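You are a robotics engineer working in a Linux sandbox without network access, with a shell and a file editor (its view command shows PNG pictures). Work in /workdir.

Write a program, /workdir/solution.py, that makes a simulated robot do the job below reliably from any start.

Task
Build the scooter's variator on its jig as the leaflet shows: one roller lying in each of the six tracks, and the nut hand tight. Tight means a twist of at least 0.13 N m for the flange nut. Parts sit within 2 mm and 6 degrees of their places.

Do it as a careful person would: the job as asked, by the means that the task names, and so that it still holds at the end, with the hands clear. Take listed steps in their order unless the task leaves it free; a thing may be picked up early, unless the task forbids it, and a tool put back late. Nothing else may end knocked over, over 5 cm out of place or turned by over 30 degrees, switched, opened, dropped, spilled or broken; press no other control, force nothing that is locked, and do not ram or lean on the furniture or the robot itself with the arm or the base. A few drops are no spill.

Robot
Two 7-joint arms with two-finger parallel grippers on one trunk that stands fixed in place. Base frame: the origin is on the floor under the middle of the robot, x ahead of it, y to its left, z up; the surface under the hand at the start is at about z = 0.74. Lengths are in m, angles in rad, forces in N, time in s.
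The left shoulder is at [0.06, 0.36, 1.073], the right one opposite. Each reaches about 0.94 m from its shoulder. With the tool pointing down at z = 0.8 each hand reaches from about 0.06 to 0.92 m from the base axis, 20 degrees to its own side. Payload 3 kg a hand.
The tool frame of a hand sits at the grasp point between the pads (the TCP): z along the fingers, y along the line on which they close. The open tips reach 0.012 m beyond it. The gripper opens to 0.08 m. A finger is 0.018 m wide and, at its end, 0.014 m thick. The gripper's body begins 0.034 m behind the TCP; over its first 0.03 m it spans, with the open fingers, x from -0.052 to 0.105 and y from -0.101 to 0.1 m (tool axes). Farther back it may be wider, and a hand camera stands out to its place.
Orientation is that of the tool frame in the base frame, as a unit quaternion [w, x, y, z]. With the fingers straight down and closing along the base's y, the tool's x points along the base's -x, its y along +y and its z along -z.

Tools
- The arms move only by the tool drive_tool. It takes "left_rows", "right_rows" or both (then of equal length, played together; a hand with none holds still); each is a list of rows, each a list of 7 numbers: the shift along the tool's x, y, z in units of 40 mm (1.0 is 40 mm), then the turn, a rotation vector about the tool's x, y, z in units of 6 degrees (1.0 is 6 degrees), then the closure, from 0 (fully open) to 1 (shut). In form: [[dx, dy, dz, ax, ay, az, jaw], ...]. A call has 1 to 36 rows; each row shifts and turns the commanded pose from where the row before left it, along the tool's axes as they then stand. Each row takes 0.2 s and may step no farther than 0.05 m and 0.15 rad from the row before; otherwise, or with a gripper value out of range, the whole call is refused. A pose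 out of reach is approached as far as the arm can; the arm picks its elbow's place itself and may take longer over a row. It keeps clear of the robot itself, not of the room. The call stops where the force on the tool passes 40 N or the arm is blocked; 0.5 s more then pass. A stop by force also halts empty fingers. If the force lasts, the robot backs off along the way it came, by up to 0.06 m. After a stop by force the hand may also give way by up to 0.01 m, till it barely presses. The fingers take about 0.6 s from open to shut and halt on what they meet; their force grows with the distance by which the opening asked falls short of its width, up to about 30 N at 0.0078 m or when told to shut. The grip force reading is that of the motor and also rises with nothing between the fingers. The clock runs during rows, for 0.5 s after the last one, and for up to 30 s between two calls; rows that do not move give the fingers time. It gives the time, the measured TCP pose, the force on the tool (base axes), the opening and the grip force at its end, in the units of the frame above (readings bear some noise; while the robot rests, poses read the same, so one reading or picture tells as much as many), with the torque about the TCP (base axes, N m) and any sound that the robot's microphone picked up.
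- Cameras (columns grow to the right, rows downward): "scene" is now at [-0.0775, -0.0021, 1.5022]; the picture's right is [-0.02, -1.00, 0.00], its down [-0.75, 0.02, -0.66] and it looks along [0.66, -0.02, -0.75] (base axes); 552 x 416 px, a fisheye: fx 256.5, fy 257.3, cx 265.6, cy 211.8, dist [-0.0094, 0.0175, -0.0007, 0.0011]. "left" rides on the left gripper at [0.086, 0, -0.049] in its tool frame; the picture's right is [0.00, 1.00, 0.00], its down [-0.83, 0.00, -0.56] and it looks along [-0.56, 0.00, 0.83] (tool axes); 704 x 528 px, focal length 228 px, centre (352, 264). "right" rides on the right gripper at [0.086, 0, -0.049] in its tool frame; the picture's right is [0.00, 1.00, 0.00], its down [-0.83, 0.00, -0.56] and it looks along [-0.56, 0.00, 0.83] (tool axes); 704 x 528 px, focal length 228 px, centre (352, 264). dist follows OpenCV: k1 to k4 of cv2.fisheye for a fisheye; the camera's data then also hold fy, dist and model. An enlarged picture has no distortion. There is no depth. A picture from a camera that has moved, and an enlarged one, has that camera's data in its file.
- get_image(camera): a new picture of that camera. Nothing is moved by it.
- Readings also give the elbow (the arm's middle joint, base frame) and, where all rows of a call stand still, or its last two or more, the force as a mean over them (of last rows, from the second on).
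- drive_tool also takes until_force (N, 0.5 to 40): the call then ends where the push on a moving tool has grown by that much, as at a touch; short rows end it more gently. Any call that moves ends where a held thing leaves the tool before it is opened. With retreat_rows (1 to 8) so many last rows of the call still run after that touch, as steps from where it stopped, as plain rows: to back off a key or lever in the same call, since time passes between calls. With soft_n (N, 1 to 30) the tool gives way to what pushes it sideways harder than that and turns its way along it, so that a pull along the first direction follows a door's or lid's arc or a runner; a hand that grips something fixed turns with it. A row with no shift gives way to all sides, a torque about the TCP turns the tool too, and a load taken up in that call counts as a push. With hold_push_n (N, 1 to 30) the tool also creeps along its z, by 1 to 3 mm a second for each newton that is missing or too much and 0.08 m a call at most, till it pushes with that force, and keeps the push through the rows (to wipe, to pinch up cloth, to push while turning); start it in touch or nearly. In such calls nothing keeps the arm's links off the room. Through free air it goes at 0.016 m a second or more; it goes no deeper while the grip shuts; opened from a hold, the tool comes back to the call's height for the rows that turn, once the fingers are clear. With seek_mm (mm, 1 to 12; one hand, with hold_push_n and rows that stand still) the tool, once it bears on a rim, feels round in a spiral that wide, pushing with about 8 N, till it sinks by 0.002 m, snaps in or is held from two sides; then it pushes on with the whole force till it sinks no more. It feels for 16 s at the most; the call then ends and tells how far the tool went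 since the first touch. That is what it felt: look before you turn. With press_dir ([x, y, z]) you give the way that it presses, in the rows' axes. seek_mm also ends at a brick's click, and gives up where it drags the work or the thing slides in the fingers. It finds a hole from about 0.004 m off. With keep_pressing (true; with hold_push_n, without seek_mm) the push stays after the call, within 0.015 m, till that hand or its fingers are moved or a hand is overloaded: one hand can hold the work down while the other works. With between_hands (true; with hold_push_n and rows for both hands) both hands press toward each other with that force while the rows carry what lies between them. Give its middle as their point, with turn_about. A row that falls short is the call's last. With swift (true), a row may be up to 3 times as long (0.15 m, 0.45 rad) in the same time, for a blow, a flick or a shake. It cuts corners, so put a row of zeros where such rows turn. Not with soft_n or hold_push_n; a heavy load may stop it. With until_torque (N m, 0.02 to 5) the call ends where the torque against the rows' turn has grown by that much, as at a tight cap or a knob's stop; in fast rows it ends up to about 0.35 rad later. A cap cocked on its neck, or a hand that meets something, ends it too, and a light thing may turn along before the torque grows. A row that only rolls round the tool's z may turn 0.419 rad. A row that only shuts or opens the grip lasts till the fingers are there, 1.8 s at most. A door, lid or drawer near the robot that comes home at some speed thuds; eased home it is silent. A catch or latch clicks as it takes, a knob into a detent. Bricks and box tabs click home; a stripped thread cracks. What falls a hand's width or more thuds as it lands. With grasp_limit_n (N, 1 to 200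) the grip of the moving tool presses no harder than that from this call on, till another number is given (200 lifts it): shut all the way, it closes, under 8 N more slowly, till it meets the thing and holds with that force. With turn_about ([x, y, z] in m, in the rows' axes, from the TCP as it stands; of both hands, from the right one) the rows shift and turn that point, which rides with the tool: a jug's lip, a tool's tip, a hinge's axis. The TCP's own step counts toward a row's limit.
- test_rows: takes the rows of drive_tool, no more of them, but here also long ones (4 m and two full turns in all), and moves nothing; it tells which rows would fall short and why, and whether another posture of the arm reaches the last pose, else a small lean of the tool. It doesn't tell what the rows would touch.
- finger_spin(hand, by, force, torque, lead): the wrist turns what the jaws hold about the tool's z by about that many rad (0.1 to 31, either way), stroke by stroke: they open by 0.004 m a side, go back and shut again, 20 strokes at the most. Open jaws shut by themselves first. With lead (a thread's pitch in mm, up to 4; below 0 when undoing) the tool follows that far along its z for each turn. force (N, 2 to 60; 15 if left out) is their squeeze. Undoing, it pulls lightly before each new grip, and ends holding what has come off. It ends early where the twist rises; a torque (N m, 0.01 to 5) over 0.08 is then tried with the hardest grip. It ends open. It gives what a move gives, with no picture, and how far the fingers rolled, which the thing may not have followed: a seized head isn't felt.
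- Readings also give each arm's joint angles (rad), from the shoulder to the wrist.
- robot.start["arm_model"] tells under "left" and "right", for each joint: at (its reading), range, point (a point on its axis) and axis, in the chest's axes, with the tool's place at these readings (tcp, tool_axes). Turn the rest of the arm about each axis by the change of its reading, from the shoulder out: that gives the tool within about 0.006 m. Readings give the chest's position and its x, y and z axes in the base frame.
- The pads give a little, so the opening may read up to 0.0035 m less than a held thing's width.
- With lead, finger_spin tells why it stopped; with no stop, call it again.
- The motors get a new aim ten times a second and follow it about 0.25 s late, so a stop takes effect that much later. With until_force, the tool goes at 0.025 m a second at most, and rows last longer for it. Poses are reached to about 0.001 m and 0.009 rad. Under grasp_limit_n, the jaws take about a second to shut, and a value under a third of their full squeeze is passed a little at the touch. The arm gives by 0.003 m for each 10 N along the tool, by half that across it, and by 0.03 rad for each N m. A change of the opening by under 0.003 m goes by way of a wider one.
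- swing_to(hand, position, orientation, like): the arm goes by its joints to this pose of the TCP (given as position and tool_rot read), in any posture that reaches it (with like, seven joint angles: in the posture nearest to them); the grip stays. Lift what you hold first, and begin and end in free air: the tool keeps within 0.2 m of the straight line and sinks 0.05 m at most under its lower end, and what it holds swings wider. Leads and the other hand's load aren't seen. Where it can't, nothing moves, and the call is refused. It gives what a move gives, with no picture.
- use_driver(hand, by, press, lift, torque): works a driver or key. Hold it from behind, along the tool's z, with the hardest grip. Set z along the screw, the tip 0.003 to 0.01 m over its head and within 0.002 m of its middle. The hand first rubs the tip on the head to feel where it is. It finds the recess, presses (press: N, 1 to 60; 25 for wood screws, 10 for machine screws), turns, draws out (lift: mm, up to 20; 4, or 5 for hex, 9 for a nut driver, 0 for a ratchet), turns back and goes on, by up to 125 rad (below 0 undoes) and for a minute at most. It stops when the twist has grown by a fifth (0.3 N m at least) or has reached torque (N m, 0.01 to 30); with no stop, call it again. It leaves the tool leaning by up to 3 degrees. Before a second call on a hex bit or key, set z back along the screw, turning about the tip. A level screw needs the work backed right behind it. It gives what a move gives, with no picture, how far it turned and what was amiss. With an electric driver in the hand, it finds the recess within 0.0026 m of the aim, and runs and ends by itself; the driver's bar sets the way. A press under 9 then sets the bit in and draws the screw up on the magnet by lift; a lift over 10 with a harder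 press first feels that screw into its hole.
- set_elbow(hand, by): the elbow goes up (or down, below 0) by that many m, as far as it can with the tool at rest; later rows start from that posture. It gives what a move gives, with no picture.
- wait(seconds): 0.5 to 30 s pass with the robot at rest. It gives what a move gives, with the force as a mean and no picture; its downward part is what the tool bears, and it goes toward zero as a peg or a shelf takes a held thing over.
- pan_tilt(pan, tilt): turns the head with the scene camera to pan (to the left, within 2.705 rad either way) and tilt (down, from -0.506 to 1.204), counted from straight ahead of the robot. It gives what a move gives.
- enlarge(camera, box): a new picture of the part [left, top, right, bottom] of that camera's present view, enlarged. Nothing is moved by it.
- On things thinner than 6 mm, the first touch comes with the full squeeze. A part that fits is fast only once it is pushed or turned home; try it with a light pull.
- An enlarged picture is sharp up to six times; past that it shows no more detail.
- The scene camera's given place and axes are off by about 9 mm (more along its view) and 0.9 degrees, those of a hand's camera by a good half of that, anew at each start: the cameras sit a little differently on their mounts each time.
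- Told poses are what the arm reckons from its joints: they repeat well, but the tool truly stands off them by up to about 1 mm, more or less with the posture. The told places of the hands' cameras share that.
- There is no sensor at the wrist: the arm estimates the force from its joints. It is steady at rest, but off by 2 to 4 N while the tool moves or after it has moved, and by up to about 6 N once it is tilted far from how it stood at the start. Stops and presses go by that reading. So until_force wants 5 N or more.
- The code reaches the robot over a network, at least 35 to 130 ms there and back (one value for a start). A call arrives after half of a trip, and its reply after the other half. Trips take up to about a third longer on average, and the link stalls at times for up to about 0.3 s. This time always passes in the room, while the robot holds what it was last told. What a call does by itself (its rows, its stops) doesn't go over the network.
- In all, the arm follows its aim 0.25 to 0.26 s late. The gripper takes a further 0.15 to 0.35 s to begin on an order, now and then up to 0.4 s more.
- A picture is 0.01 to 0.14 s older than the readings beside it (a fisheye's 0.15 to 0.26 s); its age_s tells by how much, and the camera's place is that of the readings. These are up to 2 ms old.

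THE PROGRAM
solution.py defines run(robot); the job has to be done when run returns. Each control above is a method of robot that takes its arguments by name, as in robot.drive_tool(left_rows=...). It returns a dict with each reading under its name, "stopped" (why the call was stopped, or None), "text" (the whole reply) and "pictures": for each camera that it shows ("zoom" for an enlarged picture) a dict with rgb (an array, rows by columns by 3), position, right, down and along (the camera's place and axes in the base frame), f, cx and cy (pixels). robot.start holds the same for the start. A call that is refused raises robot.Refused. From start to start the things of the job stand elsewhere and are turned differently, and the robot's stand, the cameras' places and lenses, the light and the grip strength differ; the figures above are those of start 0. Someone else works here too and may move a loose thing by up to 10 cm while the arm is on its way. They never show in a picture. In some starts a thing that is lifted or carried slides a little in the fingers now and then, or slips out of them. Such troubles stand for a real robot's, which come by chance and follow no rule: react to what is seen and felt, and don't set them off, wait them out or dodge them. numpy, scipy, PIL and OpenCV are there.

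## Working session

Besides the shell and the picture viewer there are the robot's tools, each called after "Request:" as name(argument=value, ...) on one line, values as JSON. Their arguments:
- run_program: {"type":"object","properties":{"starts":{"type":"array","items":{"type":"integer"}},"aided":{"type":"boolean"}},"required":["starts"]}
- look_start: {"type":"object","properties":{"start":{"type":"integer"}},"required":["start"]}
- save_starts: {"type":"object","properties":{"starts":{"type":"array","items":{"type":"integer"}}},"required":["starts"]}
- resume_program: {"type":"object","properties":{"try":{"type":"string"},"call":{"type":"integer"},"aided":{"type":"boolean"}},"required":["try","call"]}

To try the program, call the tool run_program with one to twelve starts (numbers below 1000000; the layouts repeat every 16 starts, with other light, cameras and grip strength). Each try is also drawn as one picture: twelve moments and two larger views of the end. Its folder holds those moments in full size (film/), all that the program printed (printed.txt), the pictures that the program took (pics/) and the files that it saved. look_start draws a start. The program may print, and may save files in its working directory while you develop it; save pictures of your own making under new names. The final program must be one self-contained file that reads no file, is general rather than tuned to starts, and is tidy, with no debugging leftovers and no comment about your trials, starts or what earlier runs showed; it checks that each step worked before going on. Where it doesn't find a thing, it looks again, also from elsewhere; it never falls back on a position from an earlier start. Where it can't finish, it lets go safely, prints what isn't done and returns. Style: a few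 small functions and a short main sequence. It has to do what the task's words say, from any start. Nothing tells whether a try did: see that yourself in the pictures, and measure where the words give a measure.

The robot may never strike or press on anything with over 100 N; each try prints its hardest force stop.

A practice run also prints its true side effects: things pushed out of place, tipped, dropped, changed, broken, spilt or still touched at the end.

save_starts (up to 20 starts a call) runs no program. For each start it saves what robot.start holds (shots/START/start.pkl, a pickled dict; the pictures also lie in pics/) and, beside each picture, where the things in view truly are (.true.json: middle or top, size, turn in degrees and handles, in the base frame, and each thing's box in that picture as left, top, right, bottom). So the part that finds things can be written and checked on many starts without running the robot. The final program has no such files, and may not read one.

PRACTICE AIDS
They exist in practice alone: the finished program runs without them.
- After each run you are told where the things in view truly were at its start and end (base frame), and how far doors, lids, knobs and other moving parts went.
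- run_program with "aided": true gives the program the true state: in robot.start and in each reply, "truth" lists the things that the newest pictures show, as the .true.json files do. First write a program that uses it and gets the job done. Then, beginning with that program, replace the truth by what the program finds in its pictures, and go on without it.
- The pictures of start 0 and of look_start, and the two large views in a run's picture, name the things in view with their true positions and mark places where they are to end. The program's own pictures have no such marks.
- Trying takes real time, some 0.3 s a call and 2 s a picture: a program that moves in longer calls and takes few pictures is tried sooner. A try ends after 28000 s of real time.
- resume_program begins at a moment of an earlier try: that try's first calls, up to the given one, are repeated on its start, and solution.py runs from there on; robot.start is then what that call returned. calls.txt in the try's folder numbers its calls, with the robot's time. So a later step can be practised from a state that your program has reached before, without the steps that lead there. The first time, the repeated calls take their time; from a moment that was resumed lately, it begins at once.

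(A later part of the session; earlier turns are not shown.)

View /tmp/m.png

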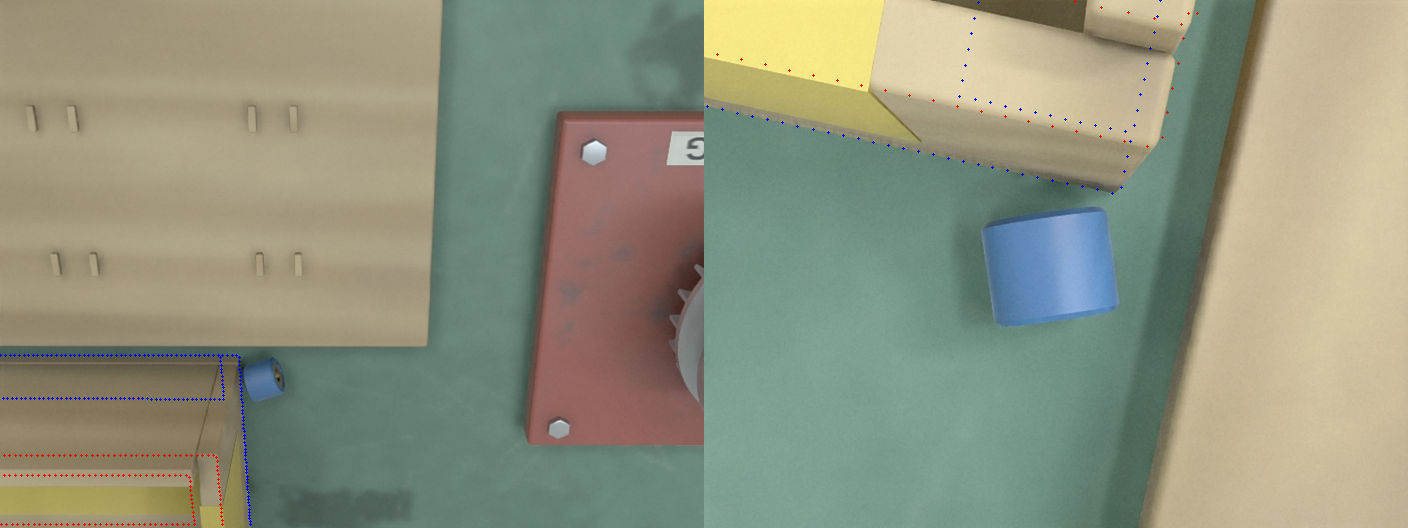

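```bash
cd /workdir && wc -l src/*.py && cat src/1_base.py src/2_shapes.py
```

```text
   98 src/1_base.py
  172 src/2_shapes.py
  200 src/3_vision.py
  226 src/4_hand.py
  232 src/5_bench.py
  228 src/6_plan.py
  433 src/7_job.py
   50 src/8_main.py
 1639 total
"""Builds the scooter's variator on its jig, in the order of the leaflet.

Lengths are in mm and angles in degrees, except where the robot is spoken to.
A pose is a 4 x 4 matrix. A part's frame has its origin in the middle of the
face that is down when it is built in, and its z along its axis.
"""
import contextlib
import functools
import itertools
from typing import NamedTuple

import cv2
import numpy as np
from scipy.optimize import least_squares
from scipy.spatial.transform import Rotation

X, Y, Z = np.eye(3)
inv, norm = np.linalg.inv, np.linalg.norm
TABLE = 740.0


class Mishap(Exception):
    """A step went wrong, and may be tried again."""


# ------------------------------------------------------------------ geometry

def turn(vector):
    """The pose that turns about a vector by its length in degrees."""
    T = np.eye(4)
    T[:3, :3] = cv2.Rodrigues(np.radians(np.asarray(vector, float)))[0]
    return T


def shift(vector):
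    T = np.eye(4)
    T[:3, 3] = vector
    return T


def placed(T, point):
    """T's orientation at another point."""
    return shift(np.asarray(point) - T[:3, 3]) @ T


def raised(T, height):
    return shift(Z * height) @ T


def spun(T, period, step):
    """A pose turned about its own axis in steps, through a period."""
    return [T @ turn(Z * angle) for angle in np.arange(0, max(period, 1), step)]


def apply(T, points):
    """Points moved by a pose, or by each of a stack of poses."""
    moved = np.asarray(points) @ np.swapaxes(T[..., :3, :3], -1, -2)
    return moved + (T[:3, 3] if T.ndim == 2 else T[..., None, :3, 3])


def lattice(xs, ys, zs):
    return np.array(list(itertools.product(xs, ys, zs)), float)


def unit(v):
    return v / np.maximum(norm(v, axis=-1, keepdims=True), 1e-12)


def dot(a, b):
    return (a * b).sum(axis=-1)


def polar(radius, angle, z=0.0):
    a = np.radians(angle)
    return np.stack(np.broadcast_arrays(radius * np.cos(a), radius * np.sin(a), z), -1)


def bearing(v):
    return np.degrees(np.arctan2(v[..., 1], v[..., 0]))


def wrap(angle, period=360.0):
    return (angle + period / 2) % period - period / 2


def angle_between(a, b):
    return np.degrees(np.arctan2(norm(np.cross(a, b), axis=-1), dot(a, b)))


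def swing(a, b):
    """The shortest turn that takes direction a to direction b."""
    return turn(unit(np.cross(a, b)) * angle_between(a, b))


def turn_vector(T):
    return np.degrees(Rotation.from_matrix(T[:3, :3]).as_rotvec())


# --------------------------------------------------------------- part shapes

def circle(radius, z, centre=(0, 0, 0), corners=48):
    return polar(radius, np.linspace(0, 360, corners + 1), z) + centre


def rectangle(x0, x1, y, z):
    return np.array([(x0, -y, z), (x1, -y, z), (x1, y, z), (x0, y, z), (x0, -y, z)])


def strokes(lines, spacing):
    """Evenly spaced points on polylines, and the lines' directions there."""
    points, directions = [np.zeros((0, 3))], [np.zeros((0, 3))]
    for line in lines:
        steps = np.diff(np.asarray(line, float), axis=0)
        ends = np.cumsum(norm(steps, axis=1))
        count = max(1, round(ends[-1] / spacing))
        at = (np.arange(count) + 0.5) * ends[-1] / count
        k = np.searchsorted(ends, at)
        points.append(np.asarray(line)[k + 1] - unit(steps[k]) * (ends[k] - at)[:, None])
        directions.append(unit(steps[k]))
    return np.vstack(points), np.vstack(directions)


class Block(NamedTuple):
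    """An obstacle: an upright cylinder, tube or box on the floor of a frame."""
    top: float
    radius: float = 0.0
    bore: float = -np.inf
    half: tuple = (0.0, 0.0)
    frame: np.ndarray = np.eye(4)

    def moved(self, T):
        return self._replace(frame=T @ self.frame)

    @property
    def summit(self):
        x, y, z, foot = self.frame[2]
        return foot + max(z, 0) * self.top + np.hypot(x, y) * (self.radius + norm(self.half))

    def distance(self, points):
        q = apply(inv(self.frame), points)
        x, y = np.abs(q[..., 0]) - self.half[0], np.abs(q[..., 1]) - self.half[1]
        out = np.hypot(np.maximum(x, 0), np.maximum(y, 0)) + np.minimum(np.maximum(x, y), 0)
        return np.maximum(np.maximum(out - self.radius, self.bore - out), np.maximum(q[..., 2] - self.top, -q[..., 2]))


def box(x0, x1, y0, y1, top):
    return Block(top, half=((x1 - x0) / 2, (y1 - y0) / 2), frame=shift(((x0 + x1) / 2, (y0 + y1) / 2, 0)))


class Shape:
    """A turned body, given by its section (radius, height), and further edges on it.

    rings: the section's corners that show as edges (all if left out);
    posts: upright cylinders (centre, radius, foot, top);
    grain: the size of the features that a search needs;
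    period: its symmetry about the axis (0 if round); reversible: alike from both ends;
    topples: it may also be found on its side or its head;
    blocks: the room it takes, beginning with the piece that is gripped.
    """

    def __init__(self, name, tint, section, rings=None, lines=(), posts=(), grain=0.6, period=0,
                 reversible=False, topples=False, blocks=None):
        self.name, self.tint, self.grain, self.period, self.topples = name, np.array(tint), grain, period, topples
        self.radius, self.height = np.max(section, axis=0)
        self.section, self.middle = np.array(section), Z * self.height / 2
        self.corners = np.vstack([circle(self.radius, z, corners=8) for z in (0, self.height)])
        self.blocks = blocks or [Block(self.height, self.radius)]
        rings = section if rings is None else rings
        lines = [circle(r, z) for r, z in rings if r > 0] + list(lines)
        self.points, self.directions = strokes(lines, 2.5 * grain)
        self.posts = list(posts) + [(np.zeros(3), r, z0, z1) for (r, z0), (r1, z1) in zip(rings, rings[1:])
                                    if r == r1 and z1 > z0 + 3]
        solid = np.zeros((round(self.height * 10) + 3, round(self.radius * 10) + 3), np.uint8)
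        cv2.fillPoly(solid, [np.round(np.array(section) * 10).astype(np.int32) + (0, 1)], 1)
        self.solid = cv2.erode(solid, np.ones((3, 3))) > 0
        flip = shift(Z * self.height) @ turn(X * 180)
        lying = shift(Z * self.radius) @ turn(Y * 90) @ shift(-self.middle)
        self.likenesses = np.array([T for end in [np.eye(4), flip][:1 + reversible]
                                    for T in spun(end, 360, period or 15)])
        step = 15 if period < 120 else 600 / self.radius / (period / 60)
        self.rests = [spun(np.eye(4), period, step)]
        if topples:
            self.rests.append([turn(Z * a) @ T for a in range(0, 180 if reversible else 360, 15)
                               for T in spun(lying, period, 20)])
        if topples and not reversible:
            self.rests.append(spun(flip, period, step))

    def resting(self, spot, tilt, yaw):
        """The pose, tilted from upright, in which it stands just over a spot."""
        T = turn(Z * yaw) @ turn(Y * tilt) @ shift(-self.middle)
        lowest = (self.section @ (-abs(T[2, 0]), T[2, 2])).min() + T[2, 3]
        return shift(spot + Z * (0.5 - lowest)) @ T

    def contains(self, points):
        rows, columns = self.solid.shape
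        r = np.minimum(np.hypot(points[..., 0], points[..., 1]) * 10 + 0.5, columns - 1)
        z = np.clip(points[..., 2] * 10 + 1.5, 0, rows - 1)
        return self.solid[z.astype(int), r.astype(int)]

    def edges(self, eye):
        """The edge points, and their directions, that show from a point in its frame."""
        points, directions = [self.points], [self.directions]
        for centre, radius, foot, top in self.posts:
            away = np.hypot(*(eye - centre)[:2])
            if away > 1.5 * radius:
                sides = bearing(eye - centre) + np.degrees(np.arccos(radius / away)) * np.array([-1, 1])
                heights = np.arange(foot + self.grain, top, 2 * self.grain)
                points.append(centre + polar(radius, sides[:, None], heights).reshape(-1, 3))
                directions.append(np.tile(Z, (len(points[-1]), 1)))
        points, directions = np.vstack(points), np.vstack(directions)
        sight = points[:, None] + unit(eye - points)[:, None] * SIGHT_STEPS
        shows = ~self.contains(sight).any(axis=1)
        return points[shows], directions[shows]


def ring_section(inner, outer, height, bevel_in, bevel_out):
    return [(inner + bevel_in, 0), (outer - bevel_out, 0), (outer, bevel_out),
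            (outer, height - bevel_out), (outer - bevel_out, height), (inner + bevel_in, height),
            (inner, height - bevel_in), (inner, bevel_in)]


def plate_outline():
    angles = np.arange(0, 361, 4)
    radii = np.interp(np.abs(wrap(angles, 120)), [0, 22, 28, 36, 44, 52, 60],
                      [42.5, 42.5, 41, 36.7, 33, 30.5, 29.6])
    return polar(radii, angles, 2)


SIGHT_STEPS = np.geomspace(0.3, 40, 14)[:, None]
PINS = polar(33, np.array([0, 120, 240]))
TRACKS = np.arange(30, 360, 60)

# Tints: how much redder than blue, how much greener than both, and the leeway in each.
GREY, BLUE, YELLOW = (-0.1, -0.02, 0.22, 0.09), (-0.87, -0.02, 0.35, 0.15), (0.69, 0.21, 0.2, 0.1)
WOOD, RED = (0.36, 0.04, 0.15, 0.1), (0.7, -0.31, 0.45, 0.22)

SHIM = Shape("dark shim", GREY, ring_section(7, 13.5, 2, 0.35, 0.4), reversible=True)
WASHER = Shape("bright washer", GREY, ring_section(5.4, 11, 2.5, 0.4, 0.4), reversible=True)
SLEEVE = Shape("steel sleeve", GREY, ring_section(6.7, 10, 28, 0.8, 0.42), reversible=True, topples=True)
ROLLER = Shape("roller", BLUE, ring_section(2.9, 8, 13, 0, 0.75)[:-2], lines=[circle(5.7, 0), circle(5.7, 13)],
               reversible=True, topples=True)
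BUSH = Shape("guide bush", GREY, [(3.7, 0), (4.45, 0), (4.9, 0.45), (4.9, 5.45), (7.75, 5.45), (7.75, 14.6),
                                  (7.35, 15), (3.7, 15), (3.15, 14.45), (3.15, 0.55)], topples=True)
NUT = Shape("flange nut", GREY, [(5.3, 0), (11.5, 0), (11.5, 1.6), (9.5, 1.6), (9.5, 14), (5.3, 14)],
            rings=[(5.25, 0), (11.5, 0.33), (11.5, 1.57), (5.27, 14)],
            lines=[circle(10.97, 14, corners=6)] + [polar(10.97, a, np.array([2, 14])) for a in range(0, 360, 60)],
            period=60, topples=True, blocks=[Block(14, 11), Block(1.6, 11.5)])
PLATE = Shape("ramp plate", YELLOW, [(6.8, 0), (29, 0), (29, 2), (12.8, 2), (12.8, 12.3), (7.6, 12.7), (6.8, 11.8)],
              rings=[(12.8, 2.1), (12.8, 12.3), (7.6, 12.7), (6.8, 11.8)],
              lines=[plate_outline()] + [circle(5.3, 2, pin) for pin in PINS],
              grain=1, period=120, blocks=[Block(12.7, 12.8), Block(2, 42.5)])
SHEAVE = Shape("sliding sheave", GREY, [(10.3, 0), (14, 0), (45, 7.4), (45, 26), (42, 26), (42, 17.8),
                                        (13.5, 17.8), (13.5, 25.5), (10.3, 25.5)],
               rings=[(45, 7.4), (45, 26), (41.9, 26), (13.5, 25.5), (10.9, 25.5)],
               lines=[circle(2, 38.6, pin) for pin in PINS]
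               + [apply(turn(Z * a), [(15, y, 17.8), (40, y, 17.8)]) for a in TRACKS for y in (-7.15, 7.15)],
               posts=[(pin, 2.9, 24, 38) for pin in PINS], grain=1, period=120,
               blocks=[Block(25.5, 13.5), Block(17.8, 45), Block(26, 45, 42)]
               + [Block(38.6, 2.9, frame=shift(pin)) for pin in PINS])
PIN = Shape("pin", GREY, [(0, 29), (2.9, 29), (2.9, 37.7), (2, 38.6), (0, 38.6)])
JIG = Shape("jig", RED, [(0, 36), (45, 36), (45, 39), (6.4, 48.5), (6.4, 88.5), (5, 90), (5, 102.5),
                         (4, 102.5), (4, 104.5), (0, 104.5)],
            rings=[(45, 39), (4, 104.5)], posts=[(np.zeros(3), 6.4, 50, 88)],
            lines=[rectangle(-70.6, -57.3, 50.1, 14.2), circle(4, 104.5), circle(4, 104.5)]
            + [circle(4.5, 16.2, (x, y, 0)) for x in (-63, 63) for y in (-78.1, 78.1)], grain=1.2, period=360,
            blocks=[box(-75, 75, -90, 90, 14.2), Block(47, 47), Block(89, 6.4), Block(104.5, 5)])
BOARD = Shape("board", WOOD, [(0, 0), (100, 0), (100, 12), (0, 12)], rings=[], lines=[rectangle(-100, 100, 140, 12)],
              grain=2.5, period=180, blocks=[box(-100, 100, -140, 140, 12)])
```

```bash
cd /workdir && cat src/3_vision.py
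```

```text
# -------------------------------------------------------------------- vision

class View:
    """A picture of a hand camera, with the poses of the camera and the tool."""

    def __init__(self, picture, tool, mount, gap, white):
        self.rgb, self.focal, self.white = picture["rgb"], picture["f"], white
        self.centre = np.array([picture["cx"], picture["cy"]]) - 0.5
        self.tool, self.camera, self.gap = tool, tool @ mount, gap
        self.eye = self.camera[:3, 3]
        self.levels, self.screens = {}, []  # screens: blocks that may hide what is looked for

    def pixels(self, points):
        q = (points - self.eye) @ self.camera[:3, :3]
        return q[..., :2] / np.maximum(q[..., 2:], 1) * self.focal + self.centre

    def on_level(self, pixels, z):
        """The points at height z that show at some pixels."""
        rays = (pixels - self.centre) / self.focal @ self.camera[:3, :2].T + self.camera[:3, 2]
        return self.eye + rays * (z - self.eye[2]) / np.minimum(rays[..., 2:], -1e-3)

    def scale(self, point):
        """Pixels to the mm at a point."""
        return self.focal / ((point - self.eye) @ self.camera[:3, 2])

    def shows(self, points):
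        """Which points are in the picture and not behind the hand."""
        uv = self.pixels(points)
        shown = ((uv > 2) & (uv < np.array(self.rgb.shape[1::-1]) - 3)).all(axis=-1)
        here, eye = apply(inv(self.tool), points), apply(inv(self.tool), self.eye)
        for x in (-9.5, 0, 9.5):
            part = (x - here[..., 0]) / (eye[0] - here[..., 0])
            y, z = np.moveaxis(here + (eye - here) * part[..., None], -1, 0)[1:]
            y = np.abs(y) - self.gap / 2 - np.clip(-7 - z, 0, 17) * 0.6
            shown &= ~((part > 0) & (part < 1) & ((z < -32) | ((z < 12.5) & (y > -0.3) & (y < 15.5))))
        return shown

    def sees(self, points):
        """Which points are shown, and not behind a screen either."""
        sight = points[:, None] + unit(self.eye - points)[:, None] * np.arange(1.5, 60, 2)[:, None]
        return np.all([self.shows(points)] + [block.distance(sight).min(axis=1) > 0 for block in self.screens], axis=0)

    def colours(self, points):
        uv = self.pixels(points).astype(np.float32)[None]
        return cv2.remap(self.rgb, uv, None, cv2.INTER_LINEAR, borderMode=cv2.BORDER_REPLICATE)[0]

    def tinted(self, colours, tint):
        """Which colours have a tint, by the light that makes the label white."""
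        red, green, blue = np.moveaxis(np.log((colours + 1.0) / self.white), -1, 0)
        return np.hypot((red - blue - tint[0]) / tint[2], (green - (red + blue) / 2 - tint[1]) / tint[3]) < 1

    def patches(self, tint, size, least, region, known=(), level=TABLE + 12):
        """Yields the pixels, fullest first, where a tint fills a least share of a square this many mm wide.

        known: bodies (sets of points) to leave out; the caller may add to them on the way."""
        colours = cv2.resize(self.rgb, None, fx=0.25, fy=0.25, interpolation=cv2.INTER_AREA)
        pixels = np.moveaxis(np.indices(colours.shape[:2])[::-1], 0, -1) * 4 + 1.5
        inside = region(self.on_level(pixels, level)) & region(self.on_level(pixels, level - 10))
        mask = np.float32(self.tinted(colours, tint) & inside)
        width = int(size * self.scale(self.on_level(pixels.mean(axis=(0, 1)), level - 12)) / 8) * 2 + 1
        for _ in range(12):
            for points in known:
                if self.shows(points).any():
                    cv2.fillConvexPoly(mask, cv2.convexHull(np.int32(self.pixels(points) / 4)), 0)
            fill = cv2.blur(mask, (width, width), borderType=cv2.BORDER_CONSTANT)
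            _, most, _, (u, v) = cv2.minMaxLoc(cv2.GaussianBlur(fill, (0, 0), width / 6))
            if most < least:
                return
            yield pixels[v, u]
            cv2.circle(mask, (u, v), width * 3 // 4, 0, -1)

    def level(self, shrink):
        """The picture's slopes at 1 / shrink of its size, their noise, and a map of its
        edges as complex numbers: strength up to 1, and twice the normal's angle."""
        if shrink not in self.levels:
            image = cv2.GaussianBlur(np.sqrt(self.rgb.astype(np.float32) + 4), (0, 0), 0.45 * shrink + 0.5)
            image = cv2.warpAffine(image, np.eye(2, 3) / shrink, (round(image.shape[1] / shrink),
                                                                 round(image.shape[0] / shrink)),
                                   borderMode=cv2.BORDER_REPLICATE)
            gx, gy = (cv2.Scharr(image, -1, *order) / 32 for order in ((1, 0), (0, 1)))
            double = ((gx + 1j * gy) ** 2).sum(axis=2)
            size = np.sqrt(np.abs(double)).astype(np.float32) + 1e-6
            noise = 2.5 * np.median(size) + 0.02
            crest = (size / cv2.dilate(size, np.ones((3, 3)))) ** 2
            edges = double / (size ** 2 + (1.5 * noise) ** 2) * crest
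            self.levels[shrink] = gx, gy, noise, edges.astype(np.complex64)
        return self.levels[shrink]

    def outline(self, shape, T):
        """The visible edge points of a posed shape, their pixels and their normals there."""
        points, directions = shape.edges(apply(inv(T), self.eye))
        world = apply(T, points)
        shown = self.sees(world) if self.screens else self.shows(world)
        uv = self.pixels(world[shown])
        along = unit(self.pixels(apply(T, points[shown] + 0.1 * directions[shown])) - uv)
        return points[shown], uv, along[:, ::-1] * (1, -1)

    def crossings(self, uv, normals, shrink, span):
        """Offsets and strengths of the edges that cross the normals near the pixels."""
        gx, gy, noise, _ = self.level(shrink)
        steps = np.arange(-span - 1, span + 2)
        at = (uv[:, None] / shrink + normals[:, None] * steps[:, None]).astype(np.float32)
        gx, gy = (cv2.remap(g, at, None, cv2.INTER_LINEAR) for g in (gx, gy))
        nx, ny = normals.T[:, :, None, None]
        across, aside = norm(gx * nx + gy * ny, axis=2), norm(gx * ny - gy * nx, axis=2)[:, 1:-1]
        before, here, after = across[:, :-2], across[:, 1:-1], across[:, 2:]
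        peak = (here > before) & (here >= after)
        offsets = steps[1:-1] + peak * (after - before) / (4 * here - 2 * before - 2 * after + 1e-9 + ~peak)
        size = np.maximum(here - 1.5 * aside, 0) ** 2
        return offsets * shrink, peak * size / (size + noise ** 2)


def grain_in(view, shape, T):
    """How far the picture may be shrunk for a search of this shape."""
    return max(1.0, round(2 * view.scale(T[:3, 3]) * shape.grain) / 2)


def search(view, shape, guesses, reach):
    """Slides each guessed pose over the picture by up to reach; gives (score, pose), best first."""
    shrink = grain_in(view, shape, guesses[0])
    span = int(reach * view.scale(guesses[0][:3, 3]) / shrink) + 1
    edges = np.pad(view.level(shrink)[3], span + 1)
    slides = np.mgrid[-span:span + 1, -span:span + 1].reshape(2, -1)
    found = []
    for T in guesses:
        _, uv, normals = view.outline(shape, T)
        if len(uv) < 12:
            continue
        u, v = np.round(uv / shrink).astype(int).T + span + 1
        met = edges.take((v * edges.shape[1] + u)[:, None] + slides[1] * edges.shape[1] + slides[0])
        scores = ((normals @ (1, -1j)).astype(np.complex64) ** 2 @ met).real / len(uv)
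        middle = apply(T, shape.middle)
        slide = view.camera[:3, :2] @ slides[:, scores.argmax()] * shrink / view.scale(middle)
        ray = unit(middle + slide - view.eye)
        found.append((scores.max(), shift(slide - ray * slide[2] / ray[2] if ray[2] < -0.4 else slide) @ T))
    return sorted(found, key=lambda item: -item[0])


def refine(view, shape, T, slack, axes=np.eye(4)):
    """Fits a shape's edges to the picture's; gives (share of edges met, pose).

    slack: how far it is likely to shift along and turn about the given axes."""
    middle = placed(axes, apply(T, shape.middle))
    start = inv(middle) @ T
    slack = np.maximum(np.array(slack, float), 1e-4)
    x, coarse = np.zeros(6), grain_in(view, shape, T)

    def posed(change):
        return middle @ shift(change[:3]) @ turn(change[3:]) @ start

    for shrink in (coarse, max(1.0, round(coarse) / 2), max(1.0, round(coarse / 2) / 2)):
        points, uv, normals = view.outline(shape, posed(x))
        if len(uv) < 12:
            return 0.0, T
        slopes = np.stack([((view.pixels(apply(posed(x + 0.01 * e), points)) - uv) * normals).sum(1) * 100
                           for e in np.eye(6)], axis=1)
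        offsets, strengths = view.crossings(uv, normals, shrink, 6)
        step = np.zeros(6)
        for width in np.geomspace(2.2, 0.7, 8) * shrink:
            votes = strengths * np.exp(-0.5 * ((offsets - (slopes @ step)[:, None]) / width) ** 2)
            total = votes.sum(axis=1) + 1e-9
            weighted = slopes.T * total / (total + 0.3) / (3 * width) ** 2
            step = np.linalg.solve(weighted @ slopes + np.diag(slack ** -2),
                                   weighted @ ((votes * offsets).sum(axis=1) / total) - x / slack ** 2)
        x = x + step
    misses = (offsets - (slopes @ step)[:, None]) / shrink
    return (strengths * np.exp(-0.5 * misses ** 2)).max(axis=1).mean(), posed(x)


def locate(view, shape, guesses, reach, slack, keep=3):
    """The best fit (score, pose) of a shape near some guessed poses."""
    fits = [refine(view, shape, T, slack) for _, T in search(view, shape, guesses, reach)[:keep]]
    return max(fits, key=lambda fit: fit[0], default=(0.0, guesses[0]))


LENS = np.array([[0, -0.8271, -0.5621, 86], [1, 0, 0, 0], [0, -0.5621, 0.8271, -49], [0, 0, 0, 1]])


def fit_mount(views, seen, jig):
    """The camera's pose on the hand, and the jig's, under which all views of the jig agree.

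    seen: the jig's pose as fitted in each view. Also gives each view's error."""
    marks = np.vstack([rectangle(-63, 63, 78, 16)[:4], circle(45, 38.7, corners=4)[:4], [Z * 105] * 2])
    local = [apply(inv(view.camera) @ T, marks) for view, T in zip(views, seen)]

    def unpack(x):
        return LENS @ shift(x[:3]) @ turn(x[3:6]), jig @ shift(x[6:9]) @ turn(Z * x[9])

    def errors(x):
        mount, T = unpack(x)
        misses = []
        for view, true in zip(views, local):
            q = apply(inv(view.tool @ mount) @ T, marks)
            misses.append((q[:, :2] / q[:, 2:] - true[:, :2] / true[:, 2:]) * true[:, 2:])
        return np.ravel(misses)

    x = least_squares(errors, np.zeros(10), loss="soft_l1", f_scale=0.3).x
    return *unpack(x), np.sqrt((errors(x).reshape(len(views), -1) ** 2).mean(axis=1))
```

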